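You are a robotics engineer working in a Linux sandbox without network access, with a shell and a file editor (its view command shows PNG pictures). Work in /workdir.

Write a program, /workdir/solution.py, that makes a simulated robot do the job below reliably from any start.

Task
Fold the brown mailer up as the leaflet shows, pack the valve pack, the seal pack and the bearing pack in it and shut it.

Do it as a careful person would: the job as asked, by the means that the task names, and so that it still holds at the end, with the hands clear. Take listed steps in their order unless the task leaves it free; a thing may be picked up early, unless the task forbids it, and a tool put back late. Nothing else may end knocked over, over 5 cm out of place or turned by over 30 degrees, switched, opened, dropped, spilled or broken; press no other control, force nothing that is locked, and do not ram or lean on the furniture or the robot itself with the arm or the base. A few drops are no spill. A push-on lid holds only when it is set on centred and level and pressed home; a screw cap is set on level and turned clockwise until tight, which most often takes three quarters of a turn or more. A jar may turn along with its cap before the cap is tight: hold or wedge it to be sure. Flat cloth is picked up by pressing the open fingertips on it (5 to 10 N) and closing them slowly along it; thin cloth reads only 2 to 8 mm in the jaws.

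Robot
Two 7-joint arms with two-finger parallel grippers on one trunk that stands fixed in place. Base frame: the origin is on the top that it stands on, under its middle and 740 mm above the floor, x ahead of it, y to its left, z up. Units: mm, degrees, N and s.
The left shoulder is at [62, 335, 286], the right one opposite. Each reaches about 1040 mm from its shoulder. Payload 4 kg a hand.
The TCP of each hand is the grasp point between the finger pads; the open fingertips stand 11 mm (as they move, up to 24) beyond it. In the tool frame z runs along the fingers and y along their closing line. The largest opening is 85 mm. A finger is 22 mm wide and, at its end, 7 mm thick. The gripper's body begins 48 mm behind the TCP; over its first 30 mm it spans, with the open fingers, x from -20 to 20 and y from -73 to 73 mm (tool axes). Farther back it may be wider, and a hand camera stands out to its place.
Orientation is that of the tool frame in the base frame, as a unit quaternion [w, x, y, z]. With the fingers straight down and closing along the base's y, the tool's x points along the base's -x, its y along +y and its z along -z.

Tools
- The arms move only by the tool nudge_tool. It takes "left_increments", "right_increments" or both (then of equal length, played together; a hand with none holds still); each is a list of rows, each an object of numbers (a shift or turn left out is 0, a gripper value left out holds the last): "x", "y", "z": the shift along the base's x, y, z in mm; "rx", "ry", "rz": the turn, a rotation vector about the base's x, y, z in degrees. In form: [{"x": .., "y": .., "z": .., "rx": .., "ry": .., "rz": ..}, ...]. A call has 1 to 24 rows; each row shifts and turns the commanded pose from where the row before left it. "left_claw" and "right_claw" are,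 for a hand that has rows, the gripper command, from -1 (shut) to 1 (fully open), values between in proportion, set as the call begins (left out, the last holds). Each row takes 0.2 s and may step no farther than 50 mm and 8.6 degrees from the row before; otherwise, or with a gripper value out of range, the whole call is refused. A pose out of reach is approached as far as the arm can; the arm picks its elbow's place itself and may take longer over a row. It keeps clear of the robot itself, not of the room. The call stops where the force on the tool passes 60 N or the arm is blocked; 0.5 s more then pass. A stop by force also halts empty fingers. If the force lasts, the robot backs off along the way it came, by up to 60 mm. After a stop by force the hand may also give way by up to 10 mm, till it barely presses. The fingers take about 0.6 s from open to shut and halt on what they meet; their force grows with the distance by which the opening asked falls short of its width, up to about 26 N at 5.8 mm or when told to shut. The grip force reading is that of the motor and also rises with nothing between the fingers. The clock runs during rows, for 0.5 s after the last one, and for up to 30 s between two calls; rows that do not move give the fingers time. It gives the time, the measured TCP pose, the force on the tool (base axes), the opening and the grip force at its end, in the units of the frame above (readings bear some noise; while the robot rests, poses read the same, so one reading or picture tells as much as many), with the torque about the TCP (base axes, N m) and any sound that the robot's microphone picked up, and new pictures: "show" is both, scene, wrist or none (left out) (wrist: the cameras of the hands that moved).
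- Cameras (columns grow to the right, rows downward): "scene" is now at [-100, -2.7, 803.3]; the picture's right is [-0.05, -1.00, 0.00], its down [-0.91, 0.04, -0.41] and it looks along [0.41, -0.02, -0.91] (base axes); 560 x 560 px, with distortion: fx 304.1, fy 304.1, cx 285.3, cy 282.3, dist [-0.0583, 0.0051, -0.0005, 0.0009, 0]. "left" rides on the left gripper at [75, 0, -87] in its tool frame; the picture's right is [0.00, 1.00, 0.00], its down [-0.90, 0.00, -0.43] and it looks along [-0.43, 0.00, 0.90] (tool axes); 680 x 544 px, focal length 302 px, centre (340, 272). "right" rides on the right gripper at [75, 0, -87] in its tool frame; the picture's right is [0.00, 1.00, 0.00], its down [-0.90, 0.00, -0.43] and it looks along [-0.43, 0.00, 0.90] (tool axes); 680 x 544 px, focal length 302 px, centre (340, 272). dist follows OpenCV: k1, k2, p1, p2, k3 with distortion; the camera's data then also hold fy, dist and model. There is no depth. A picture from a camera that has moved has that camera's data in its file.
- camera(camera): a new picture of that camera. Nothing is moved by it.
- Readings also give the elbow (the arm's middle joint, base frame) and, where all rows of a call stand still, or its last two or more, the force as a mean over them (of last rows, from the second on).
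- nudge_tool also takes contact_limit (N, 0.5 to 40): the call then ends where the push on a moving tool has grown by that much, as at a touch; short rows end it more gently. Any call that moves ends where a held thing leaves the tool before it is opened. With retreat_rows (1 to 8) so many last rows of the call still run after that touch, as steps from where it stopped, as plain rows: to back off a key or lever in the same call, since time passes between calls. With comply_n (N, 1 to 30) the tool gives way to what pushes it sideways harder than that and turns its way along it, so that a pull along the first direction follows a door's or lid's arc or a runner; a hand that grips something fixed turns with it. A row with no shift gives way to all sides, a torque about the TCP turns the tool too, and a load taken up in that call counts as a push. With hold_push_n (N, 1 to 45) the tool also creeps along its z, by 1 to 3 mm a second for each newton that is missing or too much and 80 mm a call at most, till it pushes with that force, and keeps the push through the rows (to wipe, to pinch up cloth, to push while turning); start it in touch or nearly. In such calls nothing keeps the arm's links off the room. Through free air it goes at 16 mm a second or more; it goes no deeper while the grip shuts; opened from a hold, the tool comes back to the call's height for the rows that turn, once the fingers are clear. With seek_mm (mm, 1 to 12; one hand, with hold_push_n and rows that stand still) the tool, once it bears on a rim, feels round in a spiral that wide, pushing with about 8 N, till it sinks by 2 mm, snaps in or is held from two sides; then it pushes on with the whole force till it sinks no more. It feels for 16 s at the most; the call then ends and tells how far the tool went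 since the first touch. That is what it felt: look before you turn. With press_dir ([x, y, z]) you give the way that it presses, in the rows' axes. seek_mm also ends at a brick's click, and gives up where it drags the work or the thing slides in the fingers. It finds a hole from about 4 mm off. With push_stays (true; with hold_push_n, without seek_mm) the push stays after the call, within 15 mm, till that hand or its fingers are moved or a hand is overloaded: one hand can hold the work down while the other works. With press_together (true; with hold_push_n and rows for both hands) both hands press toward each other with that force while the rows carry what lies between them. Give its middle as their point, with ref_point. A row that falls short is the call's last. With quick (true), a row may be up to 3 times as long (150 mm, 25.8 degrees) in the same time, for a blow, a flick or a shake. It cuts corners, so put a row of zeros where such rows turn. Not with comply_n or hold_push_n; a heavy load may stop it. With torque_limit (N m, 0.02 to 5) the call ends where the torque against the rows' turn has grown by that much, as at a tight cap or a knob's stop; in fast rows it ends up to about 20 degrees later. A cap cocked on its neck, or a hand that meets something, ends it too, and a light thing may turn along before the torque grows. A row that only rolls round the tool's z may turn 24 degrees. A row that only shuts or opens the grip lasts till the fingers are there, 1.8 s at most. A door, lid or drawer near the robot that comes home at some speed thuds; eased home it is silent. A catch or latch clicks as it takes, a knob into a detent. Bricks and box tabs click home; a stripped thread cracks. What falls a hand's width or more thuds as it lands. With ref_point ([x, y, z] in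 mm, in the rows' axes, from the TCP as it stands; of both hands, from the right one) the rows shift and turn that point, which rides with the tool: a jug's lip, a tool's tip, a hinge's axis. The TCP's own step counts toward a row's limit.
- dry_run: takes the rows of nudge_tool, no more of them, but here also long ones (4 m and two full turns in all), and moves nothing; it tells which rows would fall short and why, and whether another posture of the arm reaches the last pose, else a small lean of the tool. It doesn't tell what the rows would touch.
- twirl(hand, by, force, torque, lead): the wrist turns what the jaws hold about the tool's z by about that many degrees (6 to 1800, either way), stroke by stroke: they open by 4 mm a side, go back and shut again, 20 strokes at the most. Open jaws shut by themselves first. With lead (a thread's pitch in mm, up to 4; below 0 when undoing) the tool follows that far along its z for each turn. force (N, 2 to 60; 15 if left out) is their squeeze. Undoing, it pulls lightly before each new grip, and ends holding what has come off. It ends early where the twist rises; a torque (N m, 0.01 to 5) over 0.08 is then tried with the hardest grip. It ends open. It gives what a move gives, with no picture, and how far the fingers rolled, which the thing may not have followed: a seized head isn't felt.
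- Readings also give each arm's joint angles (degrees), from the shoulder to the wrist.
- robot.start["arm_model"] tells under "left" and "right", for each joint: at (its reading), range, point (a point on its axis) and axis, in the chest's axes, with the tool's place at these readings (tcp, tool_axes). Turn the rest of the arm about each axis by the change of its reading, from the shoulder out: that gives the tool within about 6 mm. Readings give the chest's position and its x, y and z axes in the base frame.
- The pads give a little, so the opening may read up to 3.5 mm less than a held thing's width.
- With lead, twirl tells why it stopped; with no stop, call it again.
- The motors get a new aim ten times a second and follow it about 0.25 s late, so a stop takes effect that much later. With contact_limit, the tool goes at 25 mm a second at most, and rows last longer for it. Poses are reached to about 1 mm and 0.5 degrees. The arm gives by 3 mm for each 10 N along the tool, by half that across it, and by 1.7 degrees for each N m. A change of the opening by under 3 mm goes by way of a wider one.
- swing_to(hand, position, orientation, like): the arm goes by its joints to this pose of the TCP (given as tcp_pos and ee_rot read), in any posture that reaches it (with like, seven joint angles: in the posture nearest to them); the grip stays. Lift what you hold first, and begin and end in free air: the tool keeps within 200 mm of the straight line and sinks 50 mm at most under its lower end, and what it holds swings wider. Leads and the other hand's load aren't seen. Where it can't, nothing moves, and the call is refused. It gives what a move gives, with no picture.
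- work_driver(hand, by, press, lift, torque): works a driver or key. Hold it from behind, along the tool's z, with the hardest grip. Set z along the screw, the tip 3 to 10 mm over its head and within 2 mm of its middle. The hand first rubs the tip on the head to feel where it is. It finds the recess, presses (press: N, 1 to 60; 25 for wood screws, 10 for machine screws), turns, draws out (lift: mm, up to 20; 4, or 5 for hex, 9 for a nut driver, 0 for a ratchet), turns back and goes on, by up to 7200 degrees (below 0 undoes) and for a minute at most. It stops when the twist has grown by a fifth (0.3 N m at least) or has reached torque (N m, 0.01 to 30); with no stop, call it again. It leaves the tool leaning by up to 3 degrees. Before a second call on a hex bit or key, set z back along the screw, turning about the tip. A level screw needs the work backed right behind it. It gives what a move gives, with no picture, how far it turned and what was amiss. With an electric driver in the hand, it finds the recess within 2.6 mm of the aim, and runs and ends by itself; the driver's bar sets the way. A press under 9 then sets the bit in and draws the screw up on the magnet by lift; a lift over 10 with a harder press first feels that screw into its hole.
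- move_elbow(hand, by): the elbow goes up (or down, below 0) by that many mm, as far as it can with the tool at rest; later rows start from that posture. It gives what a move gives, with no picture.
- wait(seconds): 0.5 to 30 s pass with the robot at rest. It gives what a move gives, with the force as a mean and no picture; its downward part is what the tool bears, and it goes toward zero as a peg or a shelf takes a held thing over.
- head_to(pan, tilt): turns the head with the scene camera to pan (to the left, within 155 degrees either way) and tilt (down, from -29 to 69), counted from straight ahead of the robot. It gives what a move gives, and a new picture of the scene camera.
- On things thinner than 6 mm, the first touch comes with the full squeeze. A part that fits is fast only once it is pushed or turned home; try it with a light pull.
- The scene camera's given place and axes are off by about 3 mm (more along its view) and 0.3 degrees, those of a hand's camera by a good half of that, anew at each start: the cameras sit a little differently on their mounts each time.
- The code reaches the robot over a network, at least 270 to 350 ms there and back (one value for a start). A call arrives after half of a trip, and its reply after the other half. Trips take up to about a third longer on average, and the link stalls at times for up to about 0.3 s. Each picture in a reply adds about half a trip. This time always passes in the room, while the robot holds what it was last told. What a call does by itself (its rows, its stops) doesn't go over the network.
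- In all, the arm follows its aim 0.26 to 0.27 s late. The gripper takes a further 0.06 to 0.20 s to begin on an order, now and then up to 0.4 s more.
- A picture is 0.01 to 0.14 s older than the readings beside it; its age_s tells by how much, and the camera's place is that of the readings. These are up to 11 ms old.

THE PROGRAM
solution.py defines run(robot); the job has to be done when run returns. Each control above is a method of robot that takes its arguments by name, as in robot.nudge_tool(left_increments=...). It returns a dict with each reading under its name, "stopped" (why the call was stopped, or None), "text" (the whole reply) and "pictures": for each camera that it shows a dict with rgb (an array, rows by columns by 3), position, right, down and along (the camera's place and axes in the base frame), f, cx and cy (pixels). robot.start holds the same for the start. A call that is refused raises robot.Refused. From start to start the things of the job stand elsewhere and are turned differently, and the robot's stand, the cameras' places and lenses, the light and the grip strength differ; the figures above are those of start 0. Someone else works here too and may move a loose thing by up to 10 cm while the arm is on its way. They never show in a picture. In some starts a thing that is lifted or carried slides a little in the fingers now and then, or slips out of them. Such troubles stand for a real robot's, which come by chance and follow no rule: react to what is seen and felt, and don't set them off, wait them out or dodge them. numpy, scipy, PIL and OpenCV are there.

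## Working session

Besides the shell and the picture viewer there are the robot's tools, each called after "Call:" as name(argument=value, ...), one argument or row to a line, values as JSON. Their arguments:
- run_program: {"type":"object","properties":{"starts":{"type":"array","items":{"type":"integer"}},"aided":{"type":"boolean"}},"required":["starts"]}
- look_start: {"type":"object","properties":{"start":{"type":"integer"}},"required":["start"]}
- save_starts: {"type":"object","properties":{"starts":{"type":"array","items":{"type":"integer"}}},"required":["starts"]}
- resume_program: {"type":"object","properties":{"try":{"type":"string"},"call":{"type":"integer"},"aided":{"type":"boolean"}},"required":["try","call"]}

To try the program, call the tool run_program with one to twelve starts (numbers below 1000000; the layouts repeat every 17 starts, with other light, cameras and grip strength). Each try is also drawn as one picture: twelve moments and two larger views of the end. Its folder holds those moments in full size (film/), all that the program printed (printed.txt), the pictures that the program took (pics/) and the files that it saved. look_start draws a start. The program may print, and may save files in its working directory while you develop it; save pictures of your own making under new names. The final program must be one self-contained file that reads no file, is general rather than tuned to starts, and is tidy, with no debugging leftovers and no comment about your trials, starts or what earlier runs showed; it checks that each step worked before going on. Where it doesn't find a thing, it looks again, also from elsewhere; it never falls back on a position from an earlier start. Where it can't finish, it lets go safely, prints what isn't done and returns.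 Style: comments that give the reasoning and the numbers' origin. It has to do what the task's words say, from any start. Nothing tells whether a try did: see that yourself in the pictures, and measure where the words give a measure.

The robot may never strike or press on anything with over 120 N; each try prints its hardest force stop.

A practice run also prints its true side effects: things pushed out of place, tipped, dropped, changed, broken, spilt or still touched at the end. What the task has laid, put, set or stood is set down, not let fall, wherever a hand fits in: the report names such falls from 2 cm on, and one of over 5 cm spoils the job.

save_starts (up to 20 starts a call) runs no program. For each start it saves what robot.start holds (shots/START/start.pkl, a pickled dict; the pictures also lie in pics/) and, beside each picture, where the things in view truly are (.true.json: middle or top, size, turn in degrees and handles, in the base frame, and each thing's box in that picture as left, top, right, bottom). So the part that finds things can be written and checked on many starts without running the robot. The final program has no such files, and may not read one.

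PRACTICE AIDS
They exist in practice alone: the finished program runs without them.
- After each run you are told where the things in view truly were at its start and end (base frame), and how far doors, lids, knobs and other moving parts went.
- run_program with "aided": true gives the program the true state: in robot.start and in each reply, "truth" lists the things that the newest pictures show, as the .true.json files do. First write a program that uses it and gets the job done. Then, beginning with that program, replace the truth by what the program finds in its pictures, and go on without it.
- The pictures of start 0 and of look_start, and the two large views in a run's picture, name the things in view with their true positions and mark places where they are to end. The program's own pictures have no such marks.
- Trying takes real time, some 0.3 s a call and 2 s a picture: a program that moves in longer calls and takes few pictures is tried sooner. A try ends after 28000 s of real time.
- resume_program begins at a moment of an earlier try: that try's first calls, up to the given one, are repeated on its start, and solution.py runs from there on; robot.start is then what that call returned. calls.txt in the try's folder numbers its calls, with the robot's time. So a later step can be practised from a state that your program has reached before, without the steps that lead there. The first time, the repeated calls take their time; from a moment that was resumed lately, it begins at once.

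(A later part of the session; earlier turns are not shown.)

```bash
cd /workdir; ls; ls dev; wc -l dev/{core,rig,see,scene,plans,place,job,dbg}.py; cat dev/b.sh
```

```text
data
dev
mock
pics
runs
shots
solution.py
start0
b.sh
base0.py
base1.py
core.py
dbg.py
e1.py
e2.py
e3.py
e4.py
grip.py
job.py
job_old.py
kin.py
lay.py
lib.py
lib2.py
mk.sh
mkreh.py
mock.py
p1.py
p2.py
p3.py
place.py
plans.py
q1.py
rect.py
rig.py
rl.py
s019.pkl
s028.pkl
s030.pkl
scene.py
see.py
t1.py
t2.py
t3.py
t4.py
t5.py
t6.py
t7.py
top.py
v1.py
v2.py
v3.py
v4.py
   377 dev/core.py
   315 dev/rig.py
   435 dev/see.py
   128 dev/scene.py
   473 dev/plans.py
   226 dev/place.py
   442 dev/job.py
   120 dev/dbg.py
  2516 total
cd /workdir; cat dev/core.py dev/rig.py dev/see.py dev/scene.py dev/plans.py dev/place.py dev/job.py "$@" > solution.py
```

```bash
cd /workdir; cat dev/core.py
```

```text
import collections
import contextlib
import functools
import itertools
import re

import cv2
import numpy as np
from scipy.linalg import block_diag
from scipy.spatial.distance import cdist
from scipy.spatial.transform import Rotation

HANDS = ("left", "right")
OTHER = {"left": "right", "right": "left"}
U, V, W = np.eye(3)


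# ---------------------------------------------------------------- geometry

def sin(deg):
    return np.sin(np.radians(deg))


def cos(deg):
    return np.cos(np.radians(deg))


def unit(v):
    v = np.asarray(v, float)
    return v / np.linalg.norm(v)


def turn(axis, deg):
    """Rotation matrix about a unit axis (Rodrigues)."""
    x, y, z = axis
    k = np.array([[0, -z, y], [z, 0, -x], [-y, x, 0]], float)
    return np.eye(3) + sin(deg) * k + (1 - cos(deg)) * k @ k


def frame(z, x):
    """Tool axes with the fingers along z and the camera's side toward x."""
    z = unit(z)
    x = unit(np.asarray(x, float) - z * (z @ x))
    return np.column_stack([x, np.cross(z, x), z])


def heading(deg):
    return np.array([cos(deg), sin(deg), 0.0])


def wrap(deg):
    return (deg + 180) % 360 - 180


def between(a, b, t):
    """The pose (place, axes) at share t of the way from pose a to pose b."""
    step = Rotation.from_matrix(b[1] @ a[1].T).as_rotvec()
    return a[0] + t * (b[0] - a[0]), Rotation.from_rotvec(t * step).as_matrix() @ a[1]


def shifted(pose, shift):
    return pose[0] + shift, pose[1]


def drawn(pose, mm):
    """The pose drawn back along the fingers."""
    return pose[0] - mm * pose[1][:, 2], pose[1]


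def stack(poses):
    return np.array([p[0] for p in poses]), np.array([p[1] for p in poses])


def gap(a, b):
    """Shift (mm) and turn (degrees) from pose a to pose b."""
    c = (np.trace(b[1] @ a[1].T) - 1) / 2
    return np.linalg.norm(b[0] - a[0]), np.degrees(np.arccos(np.clip(c, -1, 1)))


def refine(poses, mm, deg):
    """The same path with no step over mm or deg."""
    out = [poses[0]]
    for a, b in zip(poses, poses[1:]):
        shift, angle = gap(a, b)
        n = int(max(1, np.ceil(shift / mm), np.ceil(angle / deg)))
        out += [between(a, b, k / n) for k in range(1, n)] + [b]
    return out


# -------------------------------------------------------------- the mailer
# Mailer frame: origin under the floor's middle, u along the floor, v toward
# the lid, w up. Outlines are those of the flat blank in mm, measured in
# rectified hand-camera pictures. The card is 3 mm thick and bends about its
# middle layer.

CARD = 3.0
HINGE_W = CARD / 2
FLOOR_U, FLOOR_V = 108.0, 66.5
WALL_U, FRONT_V, BACK_V = 105.3, 129.5, 129.2
OUTER_U, TOP_U, INNER_U = 171.7, 178.0, 239.0
LID_U, LID_V, WING_U, TUCK_V = 97.0, 259.0, 150.7, 315.5


def mirrored(half):
    return half + [(-u, v) for u, v in half[::-1]]


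def make_panels():
    """name: (parent, point on the crease, axis that folds it inward, outline).

    The floor's own angle tips the whole mailer about the back wall's crease."""
    panels = {
        "floor": (None, (0, FLOOR_V), -U, mirrored([(FLOOR_U, -FLOOR_V), (FLOOR_U, FLOOR_V)])),
        "front": ("floor", (0, -FLOOR_V), -U, mirrored(
            [(4, -120.3), (8.5, -124), (10, -FRONT_V), (WALL_U, -FRONT_V), (WALL_U, -FLOOR_V)])),
        "back": ("floor", (0, FLOOR_V), U, mirrored([(WALL_U, FLOOR_V), (WALL_U, BACK_V)])),
        "lid": ("back", (0, BACK_V), U, mirrored([(LID_U, BACK_V), (LID_U, LID_V)])),
        "tuck": ("lid", (0, LID_V), U, mirrored(
            [(92.5, LID_V), (92.5, 298), (90, 306.5), (84, 313), (76, TUCK_V)])),
    }
    ear = [(WALL_U, 70.3), (163.5, 70.3), (167.3, 74), (167.3, 111.5), (143, 124.5), (WALL_U, 127.3)]
    tabs = [(INNER_U, 22.5), (242, 24.5), (242, 45.5), (INNER_U, 47.5)]
    inner = [(INNER_U, 60.7), (TOP_U, 63.2)]
    sides = {
        "front ear": ("front", WALL_U, [(u, -v) for u, v in ear]),
        "back ear": ("back", WALL_U, ear),
        "outer": ("floor", FLOOR_U, [(FLOOR_U, -67.5), (OUTER_U, -67.5), (OUTER_U, 67.5), (FLOOR_U, 67.5)]),
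        "top": ("outer", OUTER_U, [(OUTER_U, -63.3), (TOP_U, -63.3), (TOP_U, 63.3), (OUTER_U, 63.3)]),
        "inner": ("top", TOP_U, [(u, -v) for u, v in (tabs + inner)[::-1]] + tabs + inner),
        "wing": ("lid", LID_U, [(LID_U, 131.5), (110, 135), (125, 146), (138, 162), (WING_U, 186),
                                (WING_U, 233.5), (LID_U, 251.5)]),
    }
    for s in (1, -1):
        for name, (parent, at, outline) in sides.items():
            parent = parent if parent in panels else (parent, s)
            panels[name, s] = (parent, (s * at, 0), -s * V, [(s * u, v) for u, v in outline])
    return panels


def fill(outline, pitch):
    """Points on a flat outline and inside it, about pitch apart, in the middle layer."""
    ring = np.array(outline, np.float32)
    points = [a + (b - a) * t for a, b in zip(ring, np.roll(ring, -1, 0))
              for t in np.arange(0, 1, 1 / np.ceil(np.linalg.norm(b - a) / pitch))]
    low, high = ring.min(0), ring.max(0)
    points += [(u, v) for u in np.arange(low[0], high[0], pitch) for v in np.arange(low[1], high[1], pitch)
               if cv2.pointPolygonTest(ring, (float(u), float(v)), True) > pitch / 2]
    return np.column_stack([np.array(points), np.full(len(points), HINGE_W)])


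def rim(outline, pitch):
    """Points along a flat outline, clear of its corners, and the way along it at each."""
    ring = np.column_stack([outline, np.full(len(outline), HINGE_W)])
    sides = [(a, b - a, int(np.linalg.norm(b - a) / pitch)) for a, b in zip(ring, np.roll(ring, -1, 0))]
    return np.array([(a + side * (k + 0.5) / n, unit(side)) for a, side, n in sides for k in range(n)]).swapaxes(0, 1)


PANELS = make_panels()
PANEL_POINTS = {name: fill(panel[3], 10) for name, panel in PANELS.items()}
PANEL_RIMS = {name: rim(panel[3], 6) for name, panel in PANELS.items()}


def line_of(name):
    """A panel and those that it hangs on."""
    return [name, *line_of(PANELS[name][0])] if name else []


class Mailer:
    """Where the mailer lies and how far each crease is folded (degrees)."""

    def __init__(self, x, y, yaw, folds=None):
        self.x, self.y, self.yaw = x, y, yaw
        self.origin = np.array([x, y, 0.0])
        self.axes = turn(W, yaw)
        self.folds = {name: 0.0 for name in PANELS} | (folds or {})
        self.placed = {}

    def folded(self, folds):
        return Mailer(self.x, self.y, self.yaw, self.folds | folds)

    def moved(self, x, y, yaw):
        box = Mailer(x, y, yaw)
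        box.folds, box.placed = self.folds, self.placed
        return box

    def panel(self, name):
        """Turn and shift that take a point of the flat blank to the mailer frame."""
        if name not in self.placed:
            parent, at, axis, _ = PANELS[name]
            axes, shift = self.panel(parent) if parent else (np.eye(3), np.zeros(3))
            fold, at = turn(axis, self.folds[name]), np.array([*at, HINGE_W])
            self.placed[name] = axes @ fold, shift + axes @ (at - fold @ at)
        return self.placed[name]

    def on(self, name, flat):
        axes, shift = self.panel(name)
        return np.asarray(flat, float) @ axes.T + shift

    def carry(self, name, pose):
        """Where a hand is that grips a panel, given its pose on the flat blank."""
        return self.on(name, pose[0]), self.panel(name)[0] @ pose[1]

    def to_base(self, points):
        return np.asarray(points, float) @ self.axes.T + self.origin

    def from_base(self, points):
        return (np.asarray(points, float) - self.origin) @ self.axes

    def place(self, pose):
        """A pose of the mailer frame in the base frame."""
        return self.to_base(pose[0]), self.axes @ pose[1]

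    def local(self, pose):
        return self.from_base(pose[0]), self.axes.T @ pose[1]

    def points(self, without=()):
        return np.vstack([self.on(n, p) for n, p in PANEL_POINTS.items() if n not in without])

    def faces(self):
        """Both faces of every panel as outlines in the base frame."""
        return [self.to_base(self.on(name, [(*corner, w) for corner in panel[3]]))
                for name, panel in PANELS.items() for w in (0, CARD)]

    def rims(self):
        """Points on all panels' rims in the base frame, with the way along the rim, the panel's normal and its number."""
        rows = []
        for k, (name, (points, along)) in enumerate(PANEL_RIMS.items()):
            axes = self.axes @ self.panel(name)[0]
            rows.append((self.to_base(self.on(name, points)), along @ axes.T, axes[:, 2] + 0 * along, np.full(len(along), k)))
        return map(np.concatenate, zip(*rows))

    def crease(self, name):
        """A crease's axis and a point on it, in the base frame."""
        _, at, axis, _ = PANELS[name]
        return self.axes @ self.panel(name)[0] @ axis, self.to_base(self.on(name, (*at, HINGE_W)))


# ---------------------------------------------------------------- the robot

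PAD_X, PAD_T = 11.0, 7.0


def reach(opening):
    """How far the fingertips stand beyond the TCP: the pads ride on a 57.5 mm link."""
    return np.sqrt(57.5 ** 2 - (opening / 2 - 5.5) ** 2) - 33.3


END = reach(0) * W


@functools.lru_cache
def hand_boxes(opening):
    """The hand as boxes (middles, half sizes) in the tool frame, measured in pictures of it."""
    y, z, out = opening / 2, reach(opening), opening / 85
    boxes = [(-20, 20, -42, 42, -104, -48), (-38, 38, -38, 38, -160, -103), (-57, -30, -20, 20, -121, -83),
             (62, 101, -22, 22, -117, -80), (35, 85, -46, 46, -175, -135), (35, 70, -8, 8, -128, -100),
             (-43, 43, -43, 43, -330, -160)]
    for x, y0, y1, z0, z1 in [(PAD_X, y, y + PAD_T, z - 37, z), (PAD_X, y, y + 13, z - 40, z - 6),
                              (14, y, y + 22, z - 44, z - 25), (15, y, y + 33, z - 58, z - 42),
                              (20, y * 0.6, 48 + 28 * out, z - 76, z - 58),
                              (20, 0, 64 + 10 * out, -78 - 15 * out, z - 76)]:
        boxes += [(-x, x, y0, y1, z0, z1), (-x, x, -y1, -y0, z0, z1)]
    boxes = np.array(boxes, float)
    return (boxes[:, ::2] + boxes[:, 1::2]) / 2, (boxes[:, 1::2] - boxes[:, ::2]) / 2


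CORNERS = np.array(list(itertools.product((-1, 1), repeat=3)), float)


def hand_corners(pose, opening, spare=0.0):
    middles, halves = hand_boxes(opening)
    corners = (middles[:, None] + (halves[:, None] + spare) * CORNERS).reshape(-1, 3)
    return corners @ np.swapaxes(pose[1], -1, -2) + pose[0][..., None, :]


def near_hand(pose, points):
    local = (points - pose[0]) @ pose[1]
    return local[(np.abs(local - (20, 0, -150)) < (105, 100, 200)).all(1)]


def hand_gap(pose, opening, points):
    """Least distance from the hand to the points, up to 25."""
    middles, halves = hand_boxes(opening)
    beyond = np.abs(near_hand(pose, points)[:, None] - middles) - halves
    return (np.linalg.norm(np.maximum(beyond, 0), axis=2) + np.minimum(beyond.max(2), 0)).min(initial=25.0)


def hand_overlap(pose, opening, points, way):
    """How far the hand has to go along a way to be clear of the points that are in it or just ahead."""
    middles, halves = hand_boxes(opening)
    way = -way @ pose[1] + 1e-9
    offset = middles - near_hand(pose, points)[:, None]
    enter = ((offset - halves * np.sign(way)) / way).max(2)
    leave = ((offset + halves * np.sign(way)) / way).min(2)
    return leave[enter < np.minimum(leave, 20)].max(initial=0.0)


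class Arm:
    """One arm as a shoulder, elbow and wrist with the elbow kept up; good to a few degrees.

    Its methods take one pose or arrays of them."""

    def __init__(self, start, hand):
        model = start["arm_model"][hand]
        chest, origin = np.array(start["chest axes"]).T, np.array(start["chest position"])
        point = np.array(model["point"]) @ chest.T + origin
        self.shoulder = np.array([*point[0, :2], point[1, 2]])
        self.upper = np.linalg.norm(point[3] - point[1])
        self.fore = np.linalg.norm(point[5] - point[3])
        self.tool = np.linalg.norm(np.array(model["tcp"]) - model["point"][5])
        self.limits = np.array(model["range"], float)
        # The two arms are mirror images, so their roll joints count opposite ways.
        sense = np.sign(model["axis"][0][2])
        self.signs = np.array([sense, 1, -sense, 1, -sense, 1, -sense])

    def joints(self, pose):
        """Joint angles for a TCP pose; out of reach, those of the straight arm."""
        place, axes = pose
        way = place - self.tool * axes[..., 2] - self.shoulder
        far = np.linalg.norm(way, axis=-1)
        bend = np.arccos(np.clip((far ** 2 - self.upper ** 2 - self.fore ** 2) / (2 * self.upper * self.fore), -1, 1))
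        swing = np.arctan2(way[..., 1], way[..., 0])
        lean = np.arccos(way[..., 2] / far) - np.arctan2(self.fore * np.sin(bend), self.upper + self.fore * np.cos(bend))
        x, y, z = np.moveaxis(axes, -2, 0)
        s, c, sf, cf = (f(a)[..., None] for a in (swing, lean + bend) for f in (np.sin, np.cos))
        under, across, along = cf * (c * x + s * y) - sf * z, c * y - s * x, sf * (c * x + s * y) + cf * z
        return self.signs * np.degrees(np.stack(
            [swing, lean, 0 * lean, bend, np.arctan2(across[..., 2], under[..., 2]),
             np.arccos(np.clip(along[..., 2], -1, 1)), np.arctan2(-along[..., 1], along[..., 0])], -1))

    def pose(self, joints):
        q = joints * self.signs
        upper = Rotation.from_euler("ZY", q[..., :2], degrees=True).as_matrix()
        fore = Rotation.from_euler("ZY", q[..., :2] + q[..., 2:4] * (0, 1), degrees=True).as_matrix()
        axes = fore @ Rotation.from_euler("ZYZ", q[..., 4:] + (0, 0, 180), degrees=True).as_matrix()
        return self.shoulder + self.upper * upper[..., 2] + self.fore * fore[..., 2] + self.tool * axes[..., 2], axes

    def slack(self, q):
        """Way left to the nearest joint limit or to a straight elbow or wrist, roughly in mm at the hand."""
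        limits = np.minimum(q - self.limits[:, 0], self.limits[:, 1] - q) * (3, 3, 3, 5, 3, 3, 1.5)
        slack = np.minimum(limits.min(-1), np.minimum(2 * (q[..., 3] - 25), 3 * (q[..., 5] - 8)))
        # Along a path, a roll joint that jumps by half a turn has run through its end stop.
        if q.ndim > 1:
            slack[..., 1:][np.abs(np.diff(q, axis=-2)).max(-1) > 150] = -100
        return slack

    def balls(self, pose, q, opening):
        """The whole arm as balls (x, y, z, radius), from its foot to the fingers."""
        place, axes = pose
        swing, lean = q[..., 0] * self.signs[0], q[..., 1]
        elbow = self.shoulder + self.upper * np.stack([sin(lean) * cos(swing), sin(lean) * sin(swing), cos(lean)], -1)
        chain = [self.shoulder * (1, 1, 0.1) + 0 * place, self.shoulder + 0 * place, elbow,
                 place - self.tool * axes[..., 2], place - 150 * axes[..., 2]]
        links = [a + (b - a) * k / n for a, b, n in zip(chain, chain[1:], (5, 8, 7, 5)) for k in range(n)]
        y, z = opening / 2, reach(opening)
        hand = np.array([(0, 0, -150, 42), (0, 0, -120, 42), (0, 0, -75, 32), (-44, 0, -102, 26),
                         (82, 0, -98, 28), (60, 24, -155, 30), (60, -24, -155, 30)]
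                        + [(0, s * a, b, r) for s in (1, -1) for a, b, r in
                           [(48 + y / 4, -68, 24), (y + 16, z - 52, 21), (y + 6, z - 26, 14), (y + 4, z - 8, 13)]])
        middles = np.concatenate([np.stack(links, -2), hand[:, :3] @ np.swapaxes(axes, -1, -2) + place[..., None, :]], -2)
        # The links are 46 mm round; the shoulder's and elbow's housings stand out farther.
        radii = np.array([65 if k in (5, 13) else 46 for k in range(len(links))] + list(hand[:, 3]))
        return np.concatenate([middles, radii[:, None] + 0 * middles[..., :1]], -1)


def ball_gap(arms, other):
    """Gap from each of a stack of ball sets to all the other balls."""
    other = other.reshape(-1, 4)
    apart = (cdist(arms[..., :3].reshape(-1, 3), other[:, :3]) - other[:, 3]).min(1)
    return (apart.reshape(arms.shape[:-1]) - arms[..., 3]).min(-1)


def post_gap(points):
    """Distance to the head's post: a foot 50 mm round the origin and a rod that leans back."""
    x, y, z = np.moveaxis(points, -1, 0)
    foot = np.sqrt((x - 10) ** 2 + y ** 2 + np.maximum(z - 90, 0) ** 2) - 50
    return np.minimum(foot, np.hypot(x + (z - 100) / 5, y) - 30)
```

```bash
cd /workdir; cat dev/rig.py
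```

```text
# Roughly how many mm the hand's farthest part moves for a degree of each joint.
JOINT_MM = np.array([8, 9, 0, 8, 5, 5, 2])


class Trouble(Exception):
    """A step did not work and cannot be put right."""


class Slip(Trouble):
    """A move went wrong; after a new look it may be tried again."""


def increments(poses):
    rows = []
    for a, b in zip(poses, poses[1:]):
        values = np.concatenate([b[0] - a[0], Rotation.from_matrix(b[1] @ a[1].T).as_rotvec(degrees=True)])
        rows.append(dict(zip(("x", "y", "z", "rx", "ry", "rz"), values.round(5).tolist())))
    return rows


class Rig:
    """Both arms: keeps their commanded poses, plays paths and plans free moves."""

    def __init__(self, robot):
        self.robot, self.reply = robot, robot.start
        self.arms = {h: Arm(robot.start, h) for h in HANDS}
        self.aim = {h: self.commanded(h) for h in HANDS}
        self.opening = {h: 85.0 for h in HANDS}
        self.obstacles = [post_gap]
        self.pressing, self.gripping, self.laden = set(), set(), set()

    # -- readings

    def pose(self, hand):
        w, x, y, z = self.reply[hand + "_ee_rot"]
        return np.array(self.reply[hand + "_tcp_pos"], float), Rotation.from_quat([x, y, z, w]).as_matrix()

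    def point(self, hand, part):
        place, axes = self.pose(hand)
        return place + axes @ np.asarray(part, float)

    def force(self, hand):
        return np.array(self.reply[hand + "_contact_force"], float)

    def commanded(self, hand):
        """Where the hand is aimed: a load pushes it back by 0.3 mm a newton along the tool and half that across it."""
        place, axes = self.pose(hand)
        force = self.force(hand) @ axes
        return place - axes @ (force * (0.15, 0.15, 0.3)) * (np.linalg.norm(force) > 3), axes

    def width(self, hand):
        return self.reply[hand + "_gripper_width"]

    def joint_places(self, hand):
        start = self.robot.start
        model = start["arm_model"][hand]
        points, axes = np.array(model["point"], float), np.array(model["axis"], float)
        for k, angle in enumerate(np.subtract(self.reply[hand + "_joint angles"], model["at"])):
            spin = turn(unit(axes[k]), angle)
            points[k:], axes[k:] = (points[k:] - points[k]) @ spin.T + points[k], axes[k:] @ spin.T
        return points @ np.array(start["chest axes"]) + start["chest position"]

    def picture(self, camera):
        return self.robot.camera(camera=camera)["pictures"][camera]

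    def turn_head(self, pan, tilt):
        self.reply = self.robot.head_to(pan=float(pan), tilt=float(tilt))
        return self.reply["pictures"]["scene"]

    def wait(self, seconds):
        self.reply = self.robot.wait(seconds=seconds)

    # -- plain moves

    def play(self, paths, grip=None, step=45.0, swivel=8.0, rest=0, **options):
        """Run the hands through their poses side by side. True if something stopped them."""
        hands = list(paths)
        rows, at = [], {h: self.aim[h] for h in hands}
        for k in range(max(map(len, paths.values()))):
            goal = {h: paths[h][min(k, len(paths[h]) - 1)] for h in hands}
            n = int(max(1, *np.ceil([np.divide(gap(at[h], goal[h]), (step, swivel)).max() - 1e-6 for h in hands])))
            rows += [{h: between(at[h], goal[h], t / n) for h in hands} for t in range(1, n + 1)]
            at = goal
        rows += rows[-1:] * rest
        self.opening.update(grip or {})
        self.pressing -= set(hands)
        claws = {h + "_claw": float(np.clip(mm / 42.5 - 1, -1, 1)) for h, mm in (grip or {}).items()}
        while rows:
            steps = {h: increments([self.aim[h]] + [row[h] for row in rows[:24]]) for h in hands}
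            self.reply = self.robot.nudge_tool(**{h + "_increments": steps[h] for h in hands}, **claws, **options)
            why = self.reply["stopped"] or "out of reach" * ("out of reach" in self.reply["text"])
            self.aim.update({h: self.commanded(h) if why or "hold_push_n" in options else rows[:24][-1][h] for h in hands})
            # Card that slips from between open fingers also counts as a held thing that is lost.
            if "left the tool" in why and not self.gripping & set(hands):
                done = int(re.search(r"row (\d+)", why)[1])
                return bool(rows[done:]) and self.play({h: [row[h] for row in rows[done:]] for h in hands}, **options)
            if why:
                return True
            del rows[:24]
        return False

    def move(self, hand, poses, grip=None, **options):
        return self.play({hand: poses}, None if grip is None else {hand: grip}, **options)

    def stroke(self, hand, poses, grip=None, **options):
        """A move that nothing should stop."""
        if self.move(hand, poses, grip, **options):
            raise Slip(self.reply["stopped"] or "a pose was out of reach")

    def settle(self, hand):
        """In free air the reading is the truth: the next rows then make up for what the arm is off by."""
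        self.aim[hand] = self.pose(hand)

    def press(self, hand, newtons):
        """Press straight down, and keep pressing while the other hand works."""
        self.move(hand, [self.aim[hand]], rest=4, hold_push_n=newtons, push_stays=True, press_dir=[0, 0, -1])
        self.pressing.add(hand)

    def raise_elbow(self, hand):
        """Swing to the elbow-up posture that the plans assume, unless the arm is near it."""
        place, axes = self.pose(hand)
        joints = self.arms[hand].joints((place, axes))
        if abs(wrap(joints - self.reply[hand + "_joint angles"])).max() > 25:
            x, y, z, w = Rotation.from_matrix(axes).as_quat().tolist()
            with contextlib.suppress(self.robot.Refused):
                self.reply = self.robot.swing_to(hand=hand, position=place.tolist(), orientation=[w, x, y, z], like=joints.tolist())
                self.settle(hand)

    # -- planning

    def survey(self, hand, path, opening):
        """Room (mm) to the joint limits and the fixed things at each pose of a stacked path, and the arm's balls."""
        arm = self.arms[hand]
        q = arm.joints(path)
        room, balls = arm.slack(q), arm.balls(path, q, opening)
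        for obstacle in self.obstacles:
            room = np.minimum(room, (obstacle(balls[..., 6:, :3]) - balls[..., 6:, 3]).min(-1))
        # The hand and its camera against both arms' feet and shoulders.
        for foot in self.arms.values():
            off = balls[..., 20:, :3] - foot.shoulder
            off[..., 2] = np.maximum(off[..., 2], 0)
            room = np.minimum(room, (np.linalg.norm(off, axis=-1) - balls[..., 20:, 3] - 55).min(-1))
        return room, balls

    def margins(self, hand, path, opening, other, cloud):
        """At each pose of a stacked path: room for the arm, and its gaps to the other arm, the cloud and the table."""
        room, balls = self.survey(hand, path, opening)
        gaps = [hand_gap(pose, opening, cloud) for pose in zip(*path)]
        if hand in self.laden:
            # A pack lies within 48 mm of the fingertips.
            gaps = np.minimum(gaps, cdist(path[0] + path[1] @ END, cloud).min(1) - 48)
        return np.column_stack([room, ball_gap(balls, other), gaps, hand_corners(path, opening)[..., 2].min(1)])

    def free_path(self, hand, start, goal, other, cloud, opening):
        """A way that clears the card, the room and the other arm; None if none is found."""
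        arm, ends = self.arms[hand], stack([start, goal])
        at_ends = np.vstack([self.margins(hand, stack([end]), opening, other, cloud) for end in (start, goal)]) - 2.5
        if at_ends[1, 1] < -2.5:
            return None

        def free(path):
            """How many poses in a row are clear. The two ends are given, so less is asked near them."""
            away = np.maximum(cdist(path[0], ends[0]) - 45, 0)
            least = np.minimum((at_ends + 0.15 * away[..., None]).min(1), (10, 15, 15, 35))
            return np.argmin([*(self.margins(hand, path, opening, other, cloud) >= least).all(1), False])

        def way_out(pose, height):
            for mm in (0, 60, 140):
                out = drawn(pose, mm)
                path = refine([pose, out, shifted(out, max(0, height - out[0][2]) * W)], 15, 8)
                if free(stack(path)) == len(path):
                    return path

        def advance(a, b):
            """The clear part of the straight way between two sets of joint angles, and whether that is all of it."""
            line = np.linspace(a, b, 2 + int(np.abs((b - a) * JOINT_MM).sum() / 25))
            count = 0
            for k in range(0, len(line), 8):
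                count += free(arm.pose(line[k:k + 8]))
                if count < min(k + 8, len(line)):
                    break
            return line[:max(count, 1)], count == len(line)

        # As a person would: out, up, across and down.
        for height in (0, 120, 200, 290, 360):
            up, down = way_out(start, height), way_out(goal, height)
            if up and down:
                line, whole = advance(arm.joints(up[-1]), arm.joints(down[-1]))
                if whole:
                    return thin(up + list(zip(*arm.pose(line))) + down[::-1])
        line = detour(arm, *arm.joints(ends), advance)
        return None if line is None else thin([start, *zip(*arm.pose(line)), goal])

    def route(self, goals, cloud, grip):
        """Moves that bring one hand or both through free air to their goals; None if there are none."""
        wide = {h: max(self.opening[h], grip.get(h, 0), round(self.width(h)) * (h in self.laden)) for h in HANDS}
        balls = lambda h, path: self.survey(h, stack(path), wide[h])[1]
        for legs in self.orders(goals):
            at, paths = {h: self.pose(h) for h in HANDS}, []
            at.update({h: shifted(at[h], 13 * W) for h, _ in legs if h in self.pressing})
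            for h, goal in legs:
                path = self.free_path(h, at[h], goal, balls(OTHER[h], [at[OTHER[h]]]), cloud, wide[h])
                if path is None:
                    break
                at[h] = goal
                paths.append((h, path))
            else:
                break
        else:
            return None
        moves = []
        while paths:
            (a, one), *paths = paths
            moves.append({a: one[1:]})
            if paths and paths[0][0] != a:
                b, two = paths[0]
                first, second = balls(a, one), balls(b, two)
                # Start the second arm as early as it stays clear of the first.
                for wait in range(0, len(one), 2):
                    if all(ball_gap(first[min(k, len(one) - 1)], second[min(k - wait, len(two) - 1)]) > 15
                           for k in range(wait + 1, len(one) + 1)):
                        moves[-1][b] = (two[:1] * wait + two)[1:]
                        del paths[0]
                        break
        return moves

    def follow(self, moves, grip):
        for paths in moves:
            # A pressing hand is aimed 12 mm into the table and would drag the card along: it lifts first.
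            for h in self.pressing & set(paths):
                self.move(h, [shifted(self.pose(h), 13 * W)])
                self.settle(h)
            if self.play(paths, {h: mm for h, mm in grip.items() if h in paths}):
                raise Slip("an arm was stopped on its way")
            for h in paths:
                self.settle(h)

    def go(self, goals, cloud, grip=None):
        """Route and follow. False if there is no way."""
        moves = self.route(goals, cloud, grip or {})
        self.follow(moves or [], grip or {})
        return moves is not None

    def orders(self, goals):
        """Orders in which the hands can go: directly, or with one of them drawn back first."""
        yield from itertools.permutations(goals.items())
        for h in HANDS:
            if (h not in self.pressing | self.gripping or h in goals) and (aside := self.parked(h)):
                rest = [(o, pose) for o, pose in goals.items() if o != h]
                yield [(h, aside), *rest, *([(h, goals[h])] if h in goals else [])]

    def overhead(self, hand, bearing, far=270, height=330):
        """Pointing down beside its own shoulder, the camera outermost; the bearing counts away from the other arm."""
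        shoulder = self.arms[hand].shoulder
        out = heading(bearing * np.sign(shoulder[1]))
        return shoulder * (1, 1, 0) + far * out + height * W, frame(-W, out)

    def parked(self, hand, busy=None):
        return next(self.asides(hand, busy), None)

    def asides(self, hand, busy):
        """Poses high up and out of the way of the room and of the balls that the other arm will fill."""
        arm = self.arms[hand]
        for bearing in (-13, 20, 50, -40, 80, 120):
            joints = arm.joints(self.overhead(hand, bearing))
            joints[6] = np.clip(arm.joints(self.aim[hand])[6], -100, 100)
            room, balls = self.survey(hand, arm.pose(joints[None]), 85)
            if room[0] > 10 and (busy is None or ball_gap(balls, busy)[0] > 20):
                yield arm.pose(joints)


def detour(arm, start, goal, advance):
    """Joint angles round what is in the way: random trees grow from both ends till they meet, then corners are cut."""
    dice = np.random.default_rng(0)
    trees = [[[start]], [[goal]]]

    def grow(tree, aim):
        way = min(tree, key=lambda way: np.abs((way[-1] - aim) * JOINT_MM).sum())
        line, whole = advance(way[-1], aim)
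        if len(line) > 1:
            tree.append(way + [line[-1]])
        return way + [line[-1]], whole

    for k in range(300):
        own, far = trees[k % 2], trees[1 - k % 2]
        place, axes = arm.pose(own[dice.integers(len(own))][-1])
        swivel = Rotation.from_rotvec(dice.normal(0, dice.uniform(0, 0.4), 3)).as_matrix()
        place = place + dice.normal(0, 110, 3) + max(300 - place[2], 0) * W * dice.uniform(0, 1.2)
        count = len(own)
        out, _ = grow(own, arm.joints((place, swivel @ axes)))
        if len(own) == count:
            continue
        back, whole = grow(far, out[-1])
        if whole:
            corners = (out + back[::-1])[::1 if k % 2 == 0 else -1]
            lines = []
            while len(corners) > 1:
                n = next((n for n in range(len(corners) - 1, 1, -1) if advance(corners[0], corners[n])[1]), 1)
                lines.append(np.linspace(corners[0], corners[n], 30))
                corners = corners[n:]
            return np.vstack(lines)


def thin(path):
    """Drop poses from a fine path so that the rest are about one full row apart."""
    out, last = [path[0]], 0
    for k in range(1, len(path) - 1):
        shift, angle = gap(out[-1], path[k + 1])
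        extra = sum(gap(a, b)[0] for a, b in zip(path[last:k + 1], path[last + 1:])) - shift
        if shift > 45 or angle > 8 or extra > 3:
            out.append(path[k])
            last = k
    return out + [path[-1]]
```

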